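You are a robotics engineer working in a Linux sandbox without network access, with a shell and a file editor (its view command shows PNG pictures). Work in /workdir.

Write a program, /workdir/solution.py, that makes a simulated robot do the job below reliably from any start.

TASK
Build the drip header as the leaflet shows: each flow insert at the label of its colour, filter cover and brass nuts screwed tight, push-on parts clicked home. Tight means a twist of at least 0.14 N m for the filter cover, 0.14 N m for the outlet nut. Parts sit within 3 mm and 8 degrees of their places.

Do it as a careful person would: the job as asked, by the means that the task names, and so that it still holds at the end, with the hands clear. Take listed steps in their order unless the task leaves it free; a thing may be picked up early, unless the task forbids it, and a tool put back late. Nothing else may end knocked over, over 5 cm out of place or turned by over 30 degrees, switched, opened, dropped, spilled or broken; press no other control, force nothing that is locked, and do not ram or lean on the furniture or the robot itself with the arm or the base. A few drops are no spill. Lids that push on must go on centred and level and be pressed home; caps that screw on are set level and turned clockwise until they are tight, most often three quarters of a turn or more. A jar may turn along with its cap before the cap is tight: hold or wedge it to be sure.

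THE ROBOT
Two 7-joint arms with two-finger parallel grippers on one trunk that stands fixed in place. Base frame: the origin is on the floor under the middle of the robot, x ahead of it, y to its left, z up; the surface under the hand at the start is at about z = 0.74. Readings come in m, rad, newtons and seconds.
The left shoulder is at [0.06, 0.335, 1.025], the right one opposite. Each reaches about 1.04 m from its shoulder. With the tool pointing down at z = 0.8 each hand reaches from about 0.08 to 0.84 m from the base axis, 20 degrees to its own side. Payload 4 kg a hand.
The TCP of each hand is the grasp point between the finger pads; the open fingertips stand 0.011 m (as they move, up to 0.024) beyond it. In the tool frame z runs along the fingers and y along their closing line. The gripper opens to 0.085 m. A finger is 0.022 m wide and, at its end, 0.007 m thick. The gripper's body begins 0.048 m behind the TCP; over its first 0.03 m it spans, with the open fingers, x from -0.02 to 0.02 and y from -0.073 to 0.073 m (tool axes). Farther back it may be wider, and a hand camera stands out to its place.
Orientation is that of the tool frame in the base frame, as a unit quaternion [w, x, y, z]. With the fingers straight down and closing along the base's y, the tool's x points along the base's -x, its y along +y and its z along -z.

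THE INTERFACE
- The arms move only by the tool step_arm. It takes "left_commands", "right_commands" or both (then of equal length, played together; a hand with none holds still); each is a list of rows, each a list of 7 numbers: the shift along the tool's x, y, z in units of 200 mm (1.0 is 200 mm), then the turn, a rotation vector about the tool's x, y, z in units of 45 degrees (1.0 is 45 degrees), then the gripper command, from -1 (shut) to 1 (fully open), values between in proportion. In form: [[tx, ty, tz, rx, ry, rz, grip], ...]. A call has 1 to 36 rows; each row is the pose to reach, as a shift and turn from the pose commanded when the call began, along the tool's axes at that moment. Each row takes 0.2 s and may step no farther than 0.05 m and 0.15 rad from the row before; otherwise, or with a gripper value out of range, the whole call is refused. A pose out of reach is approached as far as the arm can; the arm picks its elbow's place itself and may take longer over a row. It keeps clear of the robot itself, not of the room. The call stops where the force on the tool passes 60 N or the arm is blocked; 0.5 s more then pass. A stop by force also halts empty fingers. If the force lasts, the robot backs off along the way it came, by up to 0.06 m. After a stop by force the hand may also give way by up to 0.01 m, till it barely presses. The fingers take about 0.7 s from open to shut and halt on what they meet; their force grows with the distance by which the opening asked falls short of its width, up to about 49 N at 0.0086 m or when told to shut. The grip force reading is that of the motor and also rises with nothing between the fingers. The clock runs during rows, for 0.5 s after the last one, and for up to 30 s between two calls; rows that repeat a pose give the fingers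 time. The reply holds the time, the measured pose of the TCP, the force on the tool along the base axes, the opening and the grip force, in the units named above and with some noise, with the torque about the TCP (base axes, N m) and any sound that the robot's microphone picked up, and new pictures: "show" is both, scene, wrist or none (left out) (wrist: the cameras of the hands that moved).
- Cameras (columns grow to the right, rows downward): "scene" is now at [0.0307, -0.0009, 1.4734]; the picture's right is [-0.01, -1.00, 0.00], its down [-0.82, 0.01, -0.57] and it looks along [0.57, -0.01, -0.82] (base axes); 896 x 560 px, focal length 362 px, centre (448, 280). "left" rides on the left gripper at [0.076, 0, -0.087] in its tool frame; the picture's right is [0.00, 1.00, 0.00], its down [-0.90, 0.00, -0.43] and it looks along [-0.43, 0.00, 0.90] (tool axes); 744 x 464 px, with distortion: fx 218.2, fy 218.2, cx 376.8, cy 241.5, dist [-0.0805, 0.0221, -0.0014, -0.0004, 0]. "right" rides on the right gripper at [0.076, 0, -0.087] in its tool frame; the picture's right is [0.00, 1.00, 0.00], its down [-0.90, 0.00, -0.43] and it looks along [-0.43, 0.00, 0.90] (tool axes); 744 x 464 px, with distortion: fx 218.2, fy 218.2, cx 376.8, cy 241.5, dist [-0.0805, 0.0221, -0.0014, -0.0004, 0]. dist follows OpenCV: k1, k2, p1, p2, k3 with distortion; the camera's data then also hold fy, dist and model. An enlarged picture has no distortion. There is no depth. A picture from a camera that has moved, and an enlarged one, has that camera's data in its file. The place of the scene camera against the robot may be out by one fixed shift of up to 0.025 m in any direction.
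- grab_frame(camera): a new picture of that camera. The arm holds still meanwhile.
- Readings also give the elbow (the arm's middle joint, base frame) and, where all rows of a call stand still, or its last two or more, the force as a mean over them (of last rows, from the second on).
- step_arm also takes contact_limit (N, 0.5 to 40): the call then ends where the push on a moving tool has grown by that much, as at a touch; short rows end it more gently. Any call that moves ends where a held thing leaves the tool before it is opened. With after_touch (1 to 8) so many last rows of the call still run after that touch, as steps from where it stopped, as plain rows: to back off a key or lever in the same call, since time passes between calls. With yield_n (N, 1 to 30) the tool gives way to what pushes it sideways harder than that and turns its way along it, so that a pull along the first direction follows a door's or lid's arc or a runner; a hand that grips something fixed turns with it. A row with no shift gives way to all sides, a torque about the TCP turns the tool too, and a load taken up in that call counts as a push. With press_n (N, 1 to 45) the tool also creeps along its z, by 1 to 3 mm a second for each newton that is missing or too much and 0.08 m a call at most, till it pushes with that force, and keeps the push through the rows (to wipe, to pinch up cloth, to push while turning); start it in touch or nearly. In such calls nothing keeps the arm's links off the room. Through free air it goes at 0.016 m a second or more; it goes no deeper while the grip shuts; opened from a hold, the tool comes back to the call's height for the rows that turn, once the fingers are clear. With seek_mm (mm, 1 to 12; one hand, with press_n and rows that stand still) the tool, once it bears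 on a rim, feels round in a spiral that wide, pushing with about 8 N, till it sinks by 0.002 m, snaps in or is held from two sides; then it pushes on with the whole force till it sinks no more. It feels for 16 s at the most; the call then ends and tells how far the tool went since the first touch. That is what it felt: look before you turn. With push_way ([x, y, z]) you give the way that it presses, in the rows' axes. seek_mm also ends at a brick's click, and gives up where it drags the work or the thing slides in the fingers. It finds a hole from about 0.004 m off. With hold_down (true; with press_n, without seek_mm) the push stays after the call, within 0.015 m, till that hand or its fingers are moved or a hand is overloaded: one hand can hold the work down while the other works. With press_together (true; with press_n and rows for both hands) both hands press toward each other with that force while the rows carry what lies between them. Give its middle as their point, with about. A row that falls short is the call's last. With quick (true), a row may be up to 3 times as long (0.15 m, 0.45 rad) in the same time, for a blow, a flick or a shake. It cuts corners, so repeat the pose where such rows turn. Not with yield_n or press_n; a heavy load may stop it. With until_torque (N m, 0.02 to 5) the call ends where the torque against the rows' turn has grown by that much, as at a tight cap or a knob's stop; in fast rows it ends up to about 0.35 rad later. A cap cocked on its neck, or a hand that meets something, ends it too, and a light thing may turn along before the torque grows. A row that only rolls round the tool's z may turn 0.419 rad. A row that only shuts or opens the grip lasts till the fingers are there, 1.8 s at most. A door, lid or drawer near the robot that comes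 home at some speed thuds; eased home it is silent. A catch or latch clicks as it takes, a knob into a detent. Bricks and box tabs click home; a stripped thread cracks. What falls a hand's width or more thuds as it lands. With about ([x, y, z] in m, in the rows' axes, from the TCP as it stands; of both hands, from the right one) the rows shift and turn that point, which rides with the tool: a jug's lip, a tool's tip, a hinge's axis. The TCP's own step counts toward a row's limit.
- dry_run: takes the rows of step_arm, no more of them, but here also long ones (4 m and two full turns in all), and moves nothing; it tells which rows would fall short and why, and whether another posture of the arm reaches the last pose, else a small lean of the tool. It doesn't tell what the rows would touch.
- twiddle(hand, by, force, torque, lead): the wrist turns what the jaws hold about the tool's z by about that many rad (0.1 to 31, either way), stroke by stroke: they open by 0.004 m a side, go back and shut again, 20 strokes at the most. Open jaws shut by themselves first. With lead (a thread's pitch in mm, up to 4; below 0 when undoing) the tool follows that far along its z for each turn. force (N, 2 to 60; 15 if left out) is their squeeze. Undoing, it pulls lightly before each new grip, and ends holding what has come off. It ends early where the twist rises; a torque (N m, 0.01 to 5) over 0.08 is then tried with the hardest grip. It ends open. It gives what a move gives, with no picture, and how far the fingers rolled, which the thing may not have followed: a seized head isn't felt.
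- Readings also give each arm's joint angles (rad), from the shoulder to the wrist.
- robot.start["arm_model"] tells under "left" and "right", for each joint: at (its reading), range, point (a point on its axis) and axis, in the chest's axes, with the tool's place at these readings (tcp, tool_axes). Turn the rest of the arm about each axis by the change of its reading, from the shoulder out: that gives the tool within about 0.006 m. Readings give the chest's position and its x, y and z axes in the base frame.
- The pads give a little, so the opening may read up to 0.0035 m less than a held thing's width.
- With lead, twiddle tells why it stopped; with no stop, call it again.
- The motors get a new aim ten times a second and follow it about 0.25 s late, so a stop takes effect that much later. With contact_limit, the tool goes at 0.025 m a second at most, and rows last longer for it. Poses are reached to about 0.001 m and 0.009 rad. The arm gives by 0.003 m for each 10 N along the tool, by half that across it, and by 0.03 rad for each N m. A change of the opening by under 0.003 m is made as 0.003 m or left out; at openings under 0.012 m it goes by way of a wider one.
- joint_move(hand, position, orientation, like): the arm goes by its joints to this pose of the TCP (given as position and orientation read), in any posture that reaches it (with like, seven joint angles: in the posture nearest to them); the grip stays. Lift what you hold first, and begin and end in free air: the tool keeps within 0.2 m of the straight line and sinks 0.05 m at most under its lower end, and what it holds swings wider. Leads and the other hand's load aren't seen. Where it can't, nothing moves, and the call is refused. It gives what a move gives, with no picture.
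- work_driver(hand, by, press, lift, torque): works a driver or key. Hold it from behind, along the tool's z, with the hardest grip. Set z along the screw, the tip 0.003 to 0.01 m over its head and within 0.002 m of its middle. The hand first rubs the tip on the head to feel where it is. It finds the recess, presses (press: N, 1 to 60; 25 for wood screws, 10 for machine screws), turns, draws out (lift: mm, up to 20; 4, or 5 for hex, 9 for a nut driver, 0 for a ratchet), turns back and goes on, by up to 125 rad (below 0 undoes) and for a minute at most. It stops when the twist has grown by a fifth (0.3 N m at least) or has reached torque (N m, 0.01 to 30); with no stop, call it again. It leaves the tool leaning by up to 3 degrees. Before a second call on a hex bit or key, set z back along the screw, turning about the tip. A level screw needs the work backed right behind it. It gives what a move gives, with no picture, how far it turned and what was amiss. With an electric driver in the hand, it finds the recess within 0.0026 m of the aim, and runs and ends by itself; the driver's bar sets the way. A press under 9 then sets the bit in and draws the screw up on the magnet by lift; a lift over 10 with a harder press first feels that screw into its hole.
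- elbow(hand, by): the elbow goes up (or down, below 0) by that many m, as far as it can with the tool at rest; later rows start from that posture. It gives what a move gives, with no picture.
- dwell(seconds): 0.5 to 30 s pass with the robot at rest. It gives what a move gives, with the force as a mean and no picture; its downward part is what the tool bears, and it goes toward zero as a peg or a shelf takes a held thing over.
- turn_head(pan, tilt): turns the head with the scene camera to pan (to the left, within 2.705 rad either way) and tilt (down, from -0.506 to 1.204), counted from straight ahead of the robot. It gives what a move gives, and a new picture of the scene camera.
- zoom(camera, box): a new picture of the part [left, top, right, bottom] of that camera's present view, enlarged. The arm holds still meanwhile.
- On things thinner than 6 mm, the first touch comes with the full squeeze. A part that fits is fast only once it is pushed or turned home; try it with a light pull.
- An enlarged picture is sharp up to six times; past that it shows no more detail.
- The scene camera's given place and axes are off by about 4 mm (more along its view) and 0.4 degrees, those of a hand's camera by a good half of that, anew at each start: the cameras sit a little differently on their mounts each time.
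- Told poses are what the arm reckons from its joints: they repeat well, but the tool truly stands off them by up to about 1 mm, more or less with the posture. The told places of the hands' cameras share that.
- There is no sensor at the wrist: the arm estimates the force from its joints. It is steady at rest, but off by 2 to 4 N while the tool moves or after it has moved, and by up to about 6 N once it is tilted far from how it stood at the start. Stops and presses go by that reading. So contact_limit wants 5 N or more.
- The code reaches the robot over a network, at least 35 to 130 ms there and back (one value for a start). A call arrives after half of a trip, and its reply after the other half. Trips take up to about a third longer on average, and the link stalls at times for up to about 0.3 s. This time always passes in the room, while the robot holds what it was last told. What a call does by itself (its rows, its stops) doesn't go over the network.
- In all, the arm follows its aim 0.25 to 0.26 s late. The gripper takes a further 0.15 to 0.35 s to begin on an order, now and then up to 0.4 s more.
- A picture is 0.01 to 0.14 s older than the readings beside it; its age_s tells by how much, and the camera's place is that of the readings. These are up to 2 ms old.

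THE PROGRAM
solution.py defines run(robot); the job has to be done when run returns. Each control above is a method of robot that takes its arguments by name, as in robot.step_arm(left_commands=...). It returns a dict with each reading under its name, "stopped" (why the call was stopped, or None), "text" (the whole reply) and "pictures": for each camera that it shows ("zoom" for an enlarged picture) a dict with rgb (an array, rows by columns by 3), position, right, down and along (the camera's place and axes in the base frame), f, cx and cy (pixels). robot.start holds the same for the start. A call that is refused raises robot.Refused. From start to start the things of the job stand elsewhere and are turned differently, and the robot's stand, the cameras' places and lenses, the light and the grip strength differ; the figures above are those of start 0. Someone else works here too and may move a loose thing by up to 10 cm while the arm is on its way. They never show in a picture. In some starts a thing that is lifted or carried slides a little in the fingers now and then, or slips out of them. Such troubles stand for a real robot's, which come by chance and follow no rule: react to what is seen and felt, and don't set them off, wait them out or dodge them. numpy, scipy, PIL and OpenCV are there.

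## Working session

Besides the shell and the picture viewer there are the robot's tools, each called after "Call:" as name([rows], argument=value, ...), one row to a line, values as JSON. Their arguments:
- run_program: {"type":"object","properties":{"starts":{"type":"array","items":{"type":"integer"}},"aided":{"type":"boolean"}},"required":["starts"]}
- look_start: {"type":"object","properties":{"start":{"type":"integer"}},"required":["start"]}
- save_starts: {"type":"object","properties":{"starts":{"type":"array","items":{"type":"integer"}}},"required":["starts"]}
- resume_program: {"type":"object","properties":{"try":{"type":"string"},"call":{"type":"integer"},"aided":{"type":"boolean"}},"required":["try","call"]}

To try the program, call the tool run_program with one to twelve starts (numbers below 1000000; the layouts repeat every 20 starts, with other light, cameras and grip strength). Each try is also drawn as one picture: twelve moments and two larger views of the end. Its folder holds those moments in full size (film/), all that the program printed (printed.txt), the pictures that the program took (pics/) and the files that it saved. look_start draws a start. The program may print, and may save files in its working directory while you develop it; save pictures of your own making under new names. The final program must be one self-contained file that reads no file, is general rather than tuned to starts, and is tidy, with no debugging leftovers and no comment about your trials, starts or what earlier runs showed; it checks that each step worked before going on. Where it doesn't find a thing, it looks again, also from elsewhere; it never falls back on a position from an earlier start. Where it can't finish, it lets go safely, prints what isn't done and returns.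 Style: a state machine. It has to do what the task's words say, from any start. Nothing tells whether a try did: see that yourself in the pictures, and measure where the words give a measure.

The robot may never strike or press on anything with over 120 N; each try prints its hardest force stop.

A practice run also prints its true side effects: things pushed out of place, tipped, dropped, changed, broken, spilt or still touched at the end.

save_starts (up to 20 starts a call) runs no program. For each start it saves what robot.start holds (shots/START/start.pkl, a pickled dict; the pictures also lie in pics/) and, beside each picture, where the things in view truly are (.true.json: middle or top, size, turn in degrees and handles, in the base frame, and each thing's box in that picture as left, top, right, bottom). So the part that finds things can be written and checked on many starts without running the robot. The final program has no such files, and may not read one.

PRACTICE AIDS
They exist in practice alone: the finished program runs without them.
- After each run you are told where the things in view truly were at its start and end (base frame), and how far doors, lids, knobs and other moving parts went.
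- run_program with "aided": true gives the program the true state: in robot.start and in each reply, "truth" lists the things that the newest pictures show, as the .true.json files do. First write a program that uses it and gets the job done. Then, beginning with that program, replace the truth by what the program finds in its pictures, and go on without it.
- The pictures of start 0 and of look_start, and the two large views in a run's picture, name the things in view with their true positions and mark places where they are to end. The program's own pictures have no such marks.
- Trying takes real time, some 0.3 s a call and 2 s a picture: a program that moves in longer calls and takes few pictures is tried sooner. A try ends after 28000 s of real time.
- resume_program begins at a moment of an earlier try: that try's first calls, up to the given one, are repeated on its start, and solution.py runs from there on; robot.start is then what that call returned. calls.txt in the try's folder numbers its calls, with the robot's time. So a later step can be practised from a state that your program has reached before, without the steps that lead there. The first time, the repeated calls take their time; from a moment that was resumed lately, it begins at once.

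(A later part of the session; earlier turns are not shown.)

```bash
cd /workdir && wc -l src/*.py dev/hooks.py && cat src/a_geom.py src/b_solids.py src/c_things.py
```

```text
   129 src/a_geom.py
   171 src/b_solids.py
   182 src/c_things.py
   284 src/d_view.py
   401 src/e_world.py
   102 src/f_hand.py
   235 src/g_arm.py
   177 src/h_plan.py
   465 src/i_job.py
    95 dev/hooks.py
  2241 total
import itertools
import math
from collections import Counter
from dataclasses import dataclass, field, replace
from enum import Enum, auto
from functools import cached_property, lru_cache

import cv2
import numpy as np
from scipy.spatial.transform import Rotation

MM = 0.001
TABLE_Z = 0.74
UP = np.array([0.0, 0.0, 1.0])
HANDS = ("left", "right")


class Trouble(Exception):
    """A step did not go as planned."""


# ---------------------------------------------------------------- geometry

def norm(v):
    return np.linalg.norm(v, axis=-1)


def unit(v):
    return v / np.maximum(norm(v), 1e-12)[..., None]


def dot(a, b):
    return np.sum(a * b, axis=-1)


def angle(a, b):
    """The angle between unit vectors, in degrees."""
    return np.degrees(np.arccos(np.clip(dot(a, b), -1.0, 1.0)))


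def heading(degrees):
    """The level unit vector that points this many degrees left of straight ahead."""
    a = np.radians(degrees)
    return np.stack([np.cos(a), np.sin(a), np.zeros_like(a)], axis=-1)


def leaning(yaw, lean):
    """The unit vector that leans from upright toward this heading."""
    return math.sin(math.radians(lean)) * heading(yaw) + math.cos(math.radians(lean)) * UP


def bearing(v):
    return np.degrees(np.arctan2(v[..., 1], v[..., 0]))


def wrap(degrees):
    return (degrees + 180.0) % 360.0 - 180.0


def turn(rotation_vector):
    return Rotation.from_rotvec(rotation_vector).as_matrix()


def across(axis):
    """Two unit vectors square to the axis and to each other."""
    first = unit(np.cross(UP if abs(axis[2]) < 0.9 else [0.0, 1.0, 0.0], axis))
    return first, np.cross(axis, first)


def circle(count):
    """Unit vectors evenly round the z axis."""
    return heading(np.arange(count) * 360.0 / count)


def box_points(low, high, spacing):
    """Points on the faces of a box."""
    ticks = [np.linspace(a, b, int(np.ceil((b - a) / spacing)) + 1) for a, b in zip(low, high)]
    grid = np.stack(np.meshgrid(*ticks), axis=-1).reshape(-1, 3)
    return grid[np.any(np.isclose(grid, low) | np.isclose(grid, high), axis=1)]


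def within(corners, points):
    """How far the points lie inside a level convex polygon."""
    inward = unit(np.cross(UP, np.roll(corners, -1, axis=0) - corners))
    inward *= np.sign(dot(inward, corners.mean(axis=0) - corners))[:, None]
    return np.min(points @ inward.T - dot(corners, inward), axis=-1)


@dataclass(frozen=True, eq=False)
class Frame:
    """A place p and three axes (columns)."""
    p: np.ndarray
    axes: np.ndarray = field(default_factory=lambda: np.eye(3))

    @staticmethod
    def along(p, axis):
        """A frame whose z is this axis."""
        return Frame(np.asarray(p, float), np.column_stack([*across(axis), axis]))

    @staticmethod
    def level(p, yaw):
        return Frame(np.asarray(p, float), turn(math.radians(yaw) * UP))

    @property
    def z(self):
        return self.axes[:, 2]

    def to_base(self, points):
        return self.p + points @ self.axes.T

    def to_local(self, points):
        return (points - self.p) @ self.axes

    def __matmul__(self, other):
        return Frame(self.to_base(other.p), self.axes @ other.axes)

    @property
    def inverse(self):
        return Frame(-self.p @ self.axes, self.axes.T)

    def shifted(self, by):
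        return Frame(self.p + by, self.axes)

    def raised(self, by):
        return self.shifted(by * UP)

    def turned(self, rotation_vector, about):
        rotation = turn(rotation_vector)
        return Frame(about + rotation @ (self.p - about), rotation @ self.axes)


# ---------------------------------------------------------------- solids

class Lathe:
    """A solid of revolution round its z axis.

    The outline runs from the foot to the top as (height, radius, colour up to the next point), in mm.
    """

    def __init__(self, *outline):
        self.s, self.r = MM * np.array([point[:2] for point in outline], float).T
        self.colours = np.array([point[2] for point in outline[:-1]])
        self.low, self.high, self.radius = self.s.min(), self.s.max(), self.r.max()
        self.corners = box_points((-self.radius, -self.radius, self.low),
                                  (self.radius, self.radius, self.high), 1.0)

    def cast(self, origin, rays):
        """How far each ray runs before it meets the solid, and the face that it meets."""
        depth, face = np.full(len(rays), np.inf), np.zeros(len(rays), int)
        a, b, c = dot(rays[:, :2], rays[:, :2]), rays[:, :2] @ origin[:2], origin[:2] @ origin[:2]
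        rise = rays[:, 2] + 1e-12
        for k, (s0, s1, r0, r1) in enumerate(zip(self.s, self.s[1:], self.r, self.r[1:])):
            if s0 == s1:
                t = (s0 - origin[2]) / rise
                square = (a * t + 2.0 * b) * t + c
                hit = (square - r0 * r0) * (square - r1 * r1) <= 0.0
            else:
                slope = (r1 - r0) / (s1 - s0)
                start = r0 + slope * (origin[2] - s0)
                qa, qb = a - (slope * rise) ** 2 + 1e-12, b - slope * start * rise
                root = qb * qb - qa * (c - start * start)
                t = (-qb - np.sign(s1 - s0) * np.sqrt(np.maximum(root, 0.0))) / qa
                s = origin[2] + t * rise
                hit = (root > 0.0) & ((s - s0) * (s - s1) <= 0.0)
            hit &= (t > 0.0) & (t < depth)
            depth[hit], face[hit] = t[hit], k
        return depth, face

    def edges(self, origin, spacing):
        """Points on the rims and on the outline as seen from origin, with their tangents."""
        points, tangents = [], []
        for s, r in zip(self.s, self.r):
            spokes = circle(int(2.0 * np.pi * r / spacing) + 8 * (r > 0.0))
            points.append(r * spokes + s * UP)
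            tangents.append(np.cross(UP, spokes))
        for s0, s1, r0, r1 in zip(self.s, self.s[1:], self.r, self.r[1:]):
            if s1 - s0 < spacing:
                continue
            cosine = (r0 + (r1 - r0) / (s1 - s0) * (origin[2] - s0)) / (norm(origin[:2]) + 1e-9)
            share = shares(s1 - s0, spacing)
            for side in (-1.0, 1.0) if abs(cosine) < 0.95 else ():
                spoke = heading(bearing(origin) + side * math.degrees(math.acos(cosine)))
                run = (r1 - r0) * spoke + (s1 - s0) * UP
                points.append(r0 * spoke + s0 * UP + share * run)
                tangents.append(np.tile(unit(run), (len(share), 1)))
        return np.vstack(points), np.vstack(tangents)

    @cached_property
    def drums(self):
        """Cylinders (foot, top, radius) that together enclose the solid."""
        walls = [(s0, s1, max(r0, r1))
                 for s0, s1, r0, r1 in zip(self.s, self.s[1:], self.r, self.r[1:]) if s1 > s0]
        drums = [list(walls[0])]
        for s0, s1, r in walls[1:]:
            if abs(r - drums[-1][2]) < 1.0 * MM:
                drums[-1][1:] = max(s1, drums[-1][1]), max(r, drums[-1][2])
            else:
                drums.append([s0, s1, r])
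        return drums

    def gap(self, points):
        """The distance of each point from the solid; below zero inside it."""
        radius = np.hypot(points[:, 0], points[:, 1])
        return np.min([outside(np.column_stack([radius - r, np.abs(points[:, 2] - (s0 + s1) / 2.0)
                                                - (s1 - s0) / 2.0]))
                       for s0, s1, r in self.drums], axis=0)

    @cached_property
    def skin(self):
        """Points all over the outside."""
        return np.vstack([r * circle(20) + s * UP for s0, s1, r in self.drums
                          for s in np.linspace(s0, s1, int((s1 - s0) / 0.008) + 2)])


class Block:
    """A box between two corners, in mm."""

    def __init__(self, low, high, colour):
        self.low, self.high = MM * np.array(low, float), MM * np.array(high, float)
        self.colours = np.full(3, colour)
        self.corners = np.array(list(itertools.product(*zip(self.low, self.high))))

    def cast(self, origin, rays):
        first, second = (self.low - origin) / (rays + 1e-12), (self.high - origin) / (rays + 1e-12)
        entries = np.minimum(first, second)
        entry, leave = entries.max(axis=1), np.maximum(first, second).min(axis=1)
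        return np.where((entry < leave) & (entry > 0.0), entry, np.inf), entries.argmax(axis=1)

    def edges(self, origin, spacing):
        points, tangents = [], []
        for a, b in itertools.combinations(self.corners, 2):
            if np.count_nonzero(b - a) == 1 and norm(b - a) > 3.0 * spacing:
                points.append(a + shares(norm(b - a), 2.0 * spacing) * (b - a))
                tangents.append(np.tile(unit(b - a), (len(points[-1]), 1)))
        return np.vstack(points), np.vstack(tangents)

    def gap(self, points):
        return outside(np.maximum(self.low - points, points - self.high))


def shares(length, spacing):
    count = int(length / spacing)
    return (np.arange(count)[:, None] + 0.5) / count


def outside(excess):
    return norm(np.maximum(excess, 0.0)) + np.minimum(excess.max(axis=1), 0.0)


@dataclass(frozen=True, eq=False)
class Solid:
    """A shape at its place. Only exact ones are traced in pictures."""
    shape: object
    frame: Frame
    exact: bool = True

    def carried(self, frame):
        return Solid(self.shape, frame @ self.frame, self.exact)

    @cached_property
    def corners(self):
        return self.frame.to_base(self.shape.corners)

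    @cached_property
    def ball(self):
        middle = self.corners.mean(axis=0)
        return middle, norm(self.corners[0] - middle)

    def cast(self, origin, rays):
        return self.shape.cast(self.frame.to_local(origin), rays @ self.frame.axes)


def cast(solids, origin, rays):
    """For each ray: how far it runs, the solid (-1: none) and face that it meets, and the colour."""
    depth = np.full(len(rays), np.inf)
    which, face, colour = np.full((3, len(rays)), -1)
    for k, solid in enumerate(solids):
        toward, radius = solid.ball[0] - origin, solid.ball[1]
        near = np.flatnonzero((rays @ toward) ** 2 > toward @ toward - radius * radius)
        if len(near):
            run, met = solid.cast(origin, rays[near])
            first = run < depth[near]
            near, met = near[first], met[first]
            depth[near], which[near], face[near] = run[first], k, met
            colour[near] = solid.shape.colours[met]
    return depth, which, face, colour


def clearance(points, solids, most=0.02):
    """The least distance between the points and the solids, counted up to `most`."""
    low, high = points.min(axis=0) - most, points.max(axis=0) + most
    for solid in solids:
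        own_low, own_high = solid.corners.min(axis=0), solid.corners.max(axis=0)
        if np.all(own_low < high) and np.all(own_high > low):
            near = points[np.all((points > own_low - most) & (points < own_high + most), axis=1)]
            if len(near):
                most = min(most, solid.shape.gap(solid.frame.to_local(near)).min())
                if most < 0.0:
                    break
    return most


# ---------------------------------------------------------------- the things of the job

(MAT, WOOD, DARK, HOLE, DEEP, WHITE, GLASS, GREY, STEEL, BRASS, RED, PURPLE,
 BLUE, YELLOW, GREEN, ORANGE) = range(16)
LABEL_COLOURS = {"blue": BLUE, "yellow": YELLOW, "green": GREEN, "orange": ORANGE}
DROP, CLICK, SCREW = "drop in", "click home", "screw tight"


@dataclass(frozen=True, eq=False)
class Kind:
    """A kind of loose thing."""
    name: str
    shape: object
    colour: int                 # the colour by which it is noticed
    joint: str = None
    hold: tuple = None          # the stretch of its height, in mm, that the pads may take
    leans: tuple = (0, 90, 180)  # how far its axis leans in the ways it can rest, the likeliest first
    rough: float = 0.25 * MM    # how far its true outline strays from the shape
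    even: bool = False          # its outline is the same end for end
    mark: tuple = None          # a dark middle on one end: is it the top, radii in and beside it (mm)
    holes: tuple = ()           # where a rack has holes, in mm along it

    @cached_property
    def solids(self):
        mouth = Lathe((0, 6.8, DEEP), (0.1, 6.8, DEEP), (0.1, 0))
        return [Solid(self.shape, spot(0, 0))] + [Solid(mouth, spot(x, 0, self.height / MM), False)
                                                  for x in self.holes]

    @property
    def height(self):
        return self.shape.corners[:, 2].max()

    @property
    def middle(self):
        return self.height / 2.0 * UP

    @property
    def width(self):
        return 2.0 * self.shape.radius


SCREEN = Kind("filter screen", Lathe(
    (0, 0, RED), (0, 10.3, RED), (0.7, 11, RED), (16, 11, GREY), (50, 11, RED), (65.3, 11, RED),
    (66, 10.3, RED), (66, 0)), RED, DROP, (20, 66), (0, 90), even=True)
CARTRIDGE = Kind("pressure cartridge", Lathe(
    (0, 0, WHITE), (0, 8.6, WHITE), (0.4, 9, WHITE), (4.6, 9, DARK), (6.1, 9, WHITE), (29.2, 9, DARK),
    (30.7, 9, WHITE), (35.6, 9, WHITE), (36, 8.6, WHITE), (36, 0)),
    WHITE, DROP, (0, 36), (0, 90), even=True)
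CAP = Kind("cartridge cap", Lathe(
    (38, 0, DEEP), (38, 14.8, DEEP), (0, 14.8, PURPLE), (0, 17.7, PURPLE), (40.8, 17.7, PURPLE),
    (42, 16.5, PURPLE), (42, 0)), PURPLE, CLICK, (0, 41), (90, 0, 180), rough=0.4 * MM, even=True,
    mark=(False, 8.0, 16.2))
COVER = Kind("filter cover", Lathe(
    (69, 0, GLASS), (69, 21, GLASS), (0, 21, GLASS), (0, 24.2, DARK), (15.5, 24.2, DARK),
    (15.6, 23.6, GLASS), (72, 23.6, GLASS), (73, 22.6, GLASS), (73, 0)),
    GLASS, SCREW, (16, 72), (90, 0, 180), rough=0.5 * MM)
VENT = Kind("air vent", Lathe(
    (0, 0, WHITE), (0, 5.7, WHITE), (0.8, 6.5, WHITE), (14, 6.5, WHITE), (14, 11, WHITE), (37, 11, DARK),
    (37, 13, DARK), (43.5, 13, DARK), (45, 11.5, DARK), (45, 0)), WHITE, CLICK, (37, 44), (85, 0, 180))
GAUGE = Kind("pressure gauge", Lathe(
    (0, 0, BRASS), (0, 5, BRASS), (14, 5, BRASS), (14, 9, BRASS), (23, 9, STEEL), (23, 21, STEEL),
    (39.5, 21, GREY), (41, 19.7, WHITE), (41, 0)), WHITE, CLICK, (23, 40), (0, 56, 90, 180))
WHEEL = Kind("handwheel", Lathe(
    (12, 0, HOLE), (12, 4.4, HOLE), (0, 4.4, RED), (0, 13.2, RED), (16, 13.2, RED), (17, 12.6, RED),
    (17, 0)), RED, CLICK, (0, 16), rough=0.9 * MM, even=True, mark=(False, 2.0, 8.0))
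NUT = Kind("brass nut", Lathe(
    (35, 0, DEEP), (35, 12, DEEP), (0, 12, BRASS), (0, 14.2, BRASS), (37.2, 14.2, BRASS),
    (38, 13.4, BRASS), (38, 3.9, BRASS), (50, 3.9, BRASS), (56, 2.9, BRASS), (56, 0)),
    BRASS, SCREW, (0, 37), (90, 0), rough=0.4 * MM)
INSERTS = {colour: Kind(f"{name} flow insert", Lathe(
    (0, 0, colour), (0, 6, colour), (0.5, 6.5, colour), (31.5, 6.5, colour), (32, 6, colour),
    (32, 1.5, DARK), (32, 0)), colour, DROP, (0, 32), even=True, mark=(True, 0.5, 4.0))
    for name, colour in LABEL_COLOURS.items()}
RACKS = (Kind("long rack", Block((-89.5, -20, 0), (89.5, 20, 19.7), WOOD), WOOD, leans=(),
              holes=(-66, -22, 22, 66)),
         Kind("short rack", Block((-55, -25, 0), (55, 25, 21.8), WOOD), WOOD, leans=(), holes=(-32, 32)))
HOLE_DEPTH, SOCKET_DEPTH, THREAD_PITCH = 14.0 * MM, 13.0 * MM, 2.0 * MM
BOARD_TOP = 12.0

# The header, in mm: from the middle of its row of outlets, x runs to the back and y to the left.
OUTLETS_Y = (90, 30, -30, -90)
STEMS_X, MAIN_X = 52, 98
FILTER_Y, CARTRIDGE_Y, GAUGE_Y, VENT_Y = 185, 125, 0, -120
BOARD = Block((-43.7, -149.3, 0), (132, 239.3, BOARD_TOP), WOOD)


def spot(x, y, z=0.0):
    return Frame(MM * np.array([x, y, z], float))


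def label_block(colour):
    return Block((-41, -25, BOARD_TOP), (-21, 25, BOARD_TOP + 0.1), colour)


def header_solids(labels=()):
    """The bare header on its board, with the labels of these colours."""
    def socket(radius, shoulder, neck, top, bore, colour=DARK, inside=HOLE):
        body = [(shoulder, radius, colour), (shoulder, neck, colour)] if neck < radius else []
        return Lathe((BOARD_TOP, radius, colour), *body, (top, neck, colour), (top, bore, inside),
                     (top - 13, bore, inside), (top - 13, 0))

    outlet, branch = socket(14.4, 43.8, 10.5, 57.1, 7), Lathe((5, 9.7, DARK), (MAIN_X, 9.7))
    valve = Lathe((BOARD_TOP, 13, DARK), (47.8, 13, DARK), (47.8, 4, BRASS), (58.9, 4, BRASS),
                  (59.9, 3, BRASS), (59.9, 0))
    main = Lathe((-140, 0, DARK), (-140, 13.6, DARK), (215, 13.6, BRASS), (215, 16.7, BRASS),
                 (236.3, 16.7, BRASS), (236.3, 0))
    solids = [Solid(BOARD, spot(0, 0)),
              Solid(Block((-12, 120, BOARD_TOP), (24, 220, BOARD_TOP + 0.1), WHITE), spot(0, 0)),
              Solid(main, Frame.along(spot(MAIN_X, 0, 30).p, heading(90.0))),
              Solid(socket(24.9, 51.9, 19, 64.9, 11.4), spot(MAIN_X, FILTER_Y)),
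              Solid(socket(17.9, 49.8, 13.5, 63.1, 9.4), spot(MAIN_X, CARTRIDGE_Y)),
              Solid(socket(10.9, 0, 10.9, 63.2, 5.4, BRASS, DEEP), spot(MAIN_X, GAUGE_Y)),
              Solid(socket(11.9, 0, 11.9, 63.2, 6.9), spot(MAIN_X, VENT_Y))]
    for y in OUTLETS_Y:
        solids += [Solid(outlet, spot(0, y)), Solid(valve, spot(STEMS_X, y)),
                   Solid(branch, Frame.along(spot(0, y, 28.2).p, heading(0.0)))]
    solids += [Solid(Block((-17, -4.5, BOARD_TOP), (17, 4.5, 48), GREY), spot(MAIN_X, y), False)
               for y in (155, 60, -60)]
    return solids + [Solid(label_block(colour), spot(0, y)) for y, colour in zip(OUTLETS_Y, labels)]


@dataclass(eq=False)
class Seat:
    """Where a part belongs: the place of its foot on the header."""
    kind: Kind
    foot: Frame
    done: bool = False
    tries: int = 0


def leaflet_steps(labels):
    """The seats in the leaflet's order, given the labels' colours from the left."""
    return [Seat(SCREEN, spot(MAIN_X, FILTER_Y, 52)), Seat(CARTRIDGE, spot(MAIN_X, CARTRIDGE_Y, 50)),
            Seat(CAP, spot(MAIN_X, CARTRIDGE_Y, 50)), Seat(COVER, spot(MAIN_X, FILTER_Y, 52)),
            Seat(VENT, spot(MAIN_X, VENT_Y, 49)), Seat(GAUGE, spot(MAIN_X, GAUGE_Y, 49)),
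            *(Seat(WHEEL, spot(STEMS_X, y, 47.8)) for y in OUTLETS_Y),
            *(Seat(INSERTS[colour], spot(0, y, 44)) for y, colour in zip(OUTLETS_Y, labels)),
            *(Seat(NUT, spot(0, y, 44)) for y in OUTLETS_Y)]


@dataclass(eq=False)
class Thing:
    """A loose thing where it was last seen."""
    kind: Kind
    frame: Frame
    sure: bool = True           # no other way of lying would have looked the same
    seen_in: object = None      # the view that it was found in

    @property
    def solid(self):
        return Solid(self.kind.shape, self.frame)

    @property
    def solids(self):
        return [solid.carried(self.frame) for solid in self.kind.solids]

    @property
    def middle(self):
        return self.frame.to_base(self.kind.middle)

    @property
    def lean(self):
        return angle(self.frame.z, UP)

    def turn_over(self):
        self.frame = self.frame.turned(np.pi * self.frame.axes[:, 0], self.middle)


def resting(kind, xy, yaw, lean, floor):
    """The frame of a thing that rests on this floor with its middle over xy."""
    frame = Frame.along(np.zeros(3), leaning(yaw, lean)) if lean else Frame.level(np.zeros(3), yaw)
    foot = np.array([*xy[:2], 0.0]) - frame.to_base(kind.middle) * [1.0, 1.0, 0.0]
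    return frame.shifted(foot).raised(floor - underside(kind, frame))


def underside(kind, frame):
    """The height of the thing's lowest point."""
    if not kind.leans:
        return frame.p[2]
    return frame.p[2] + np.min(kind.shape.s * frame.z[2] - kind.shape.r * norm(frame.z[:2]))
```

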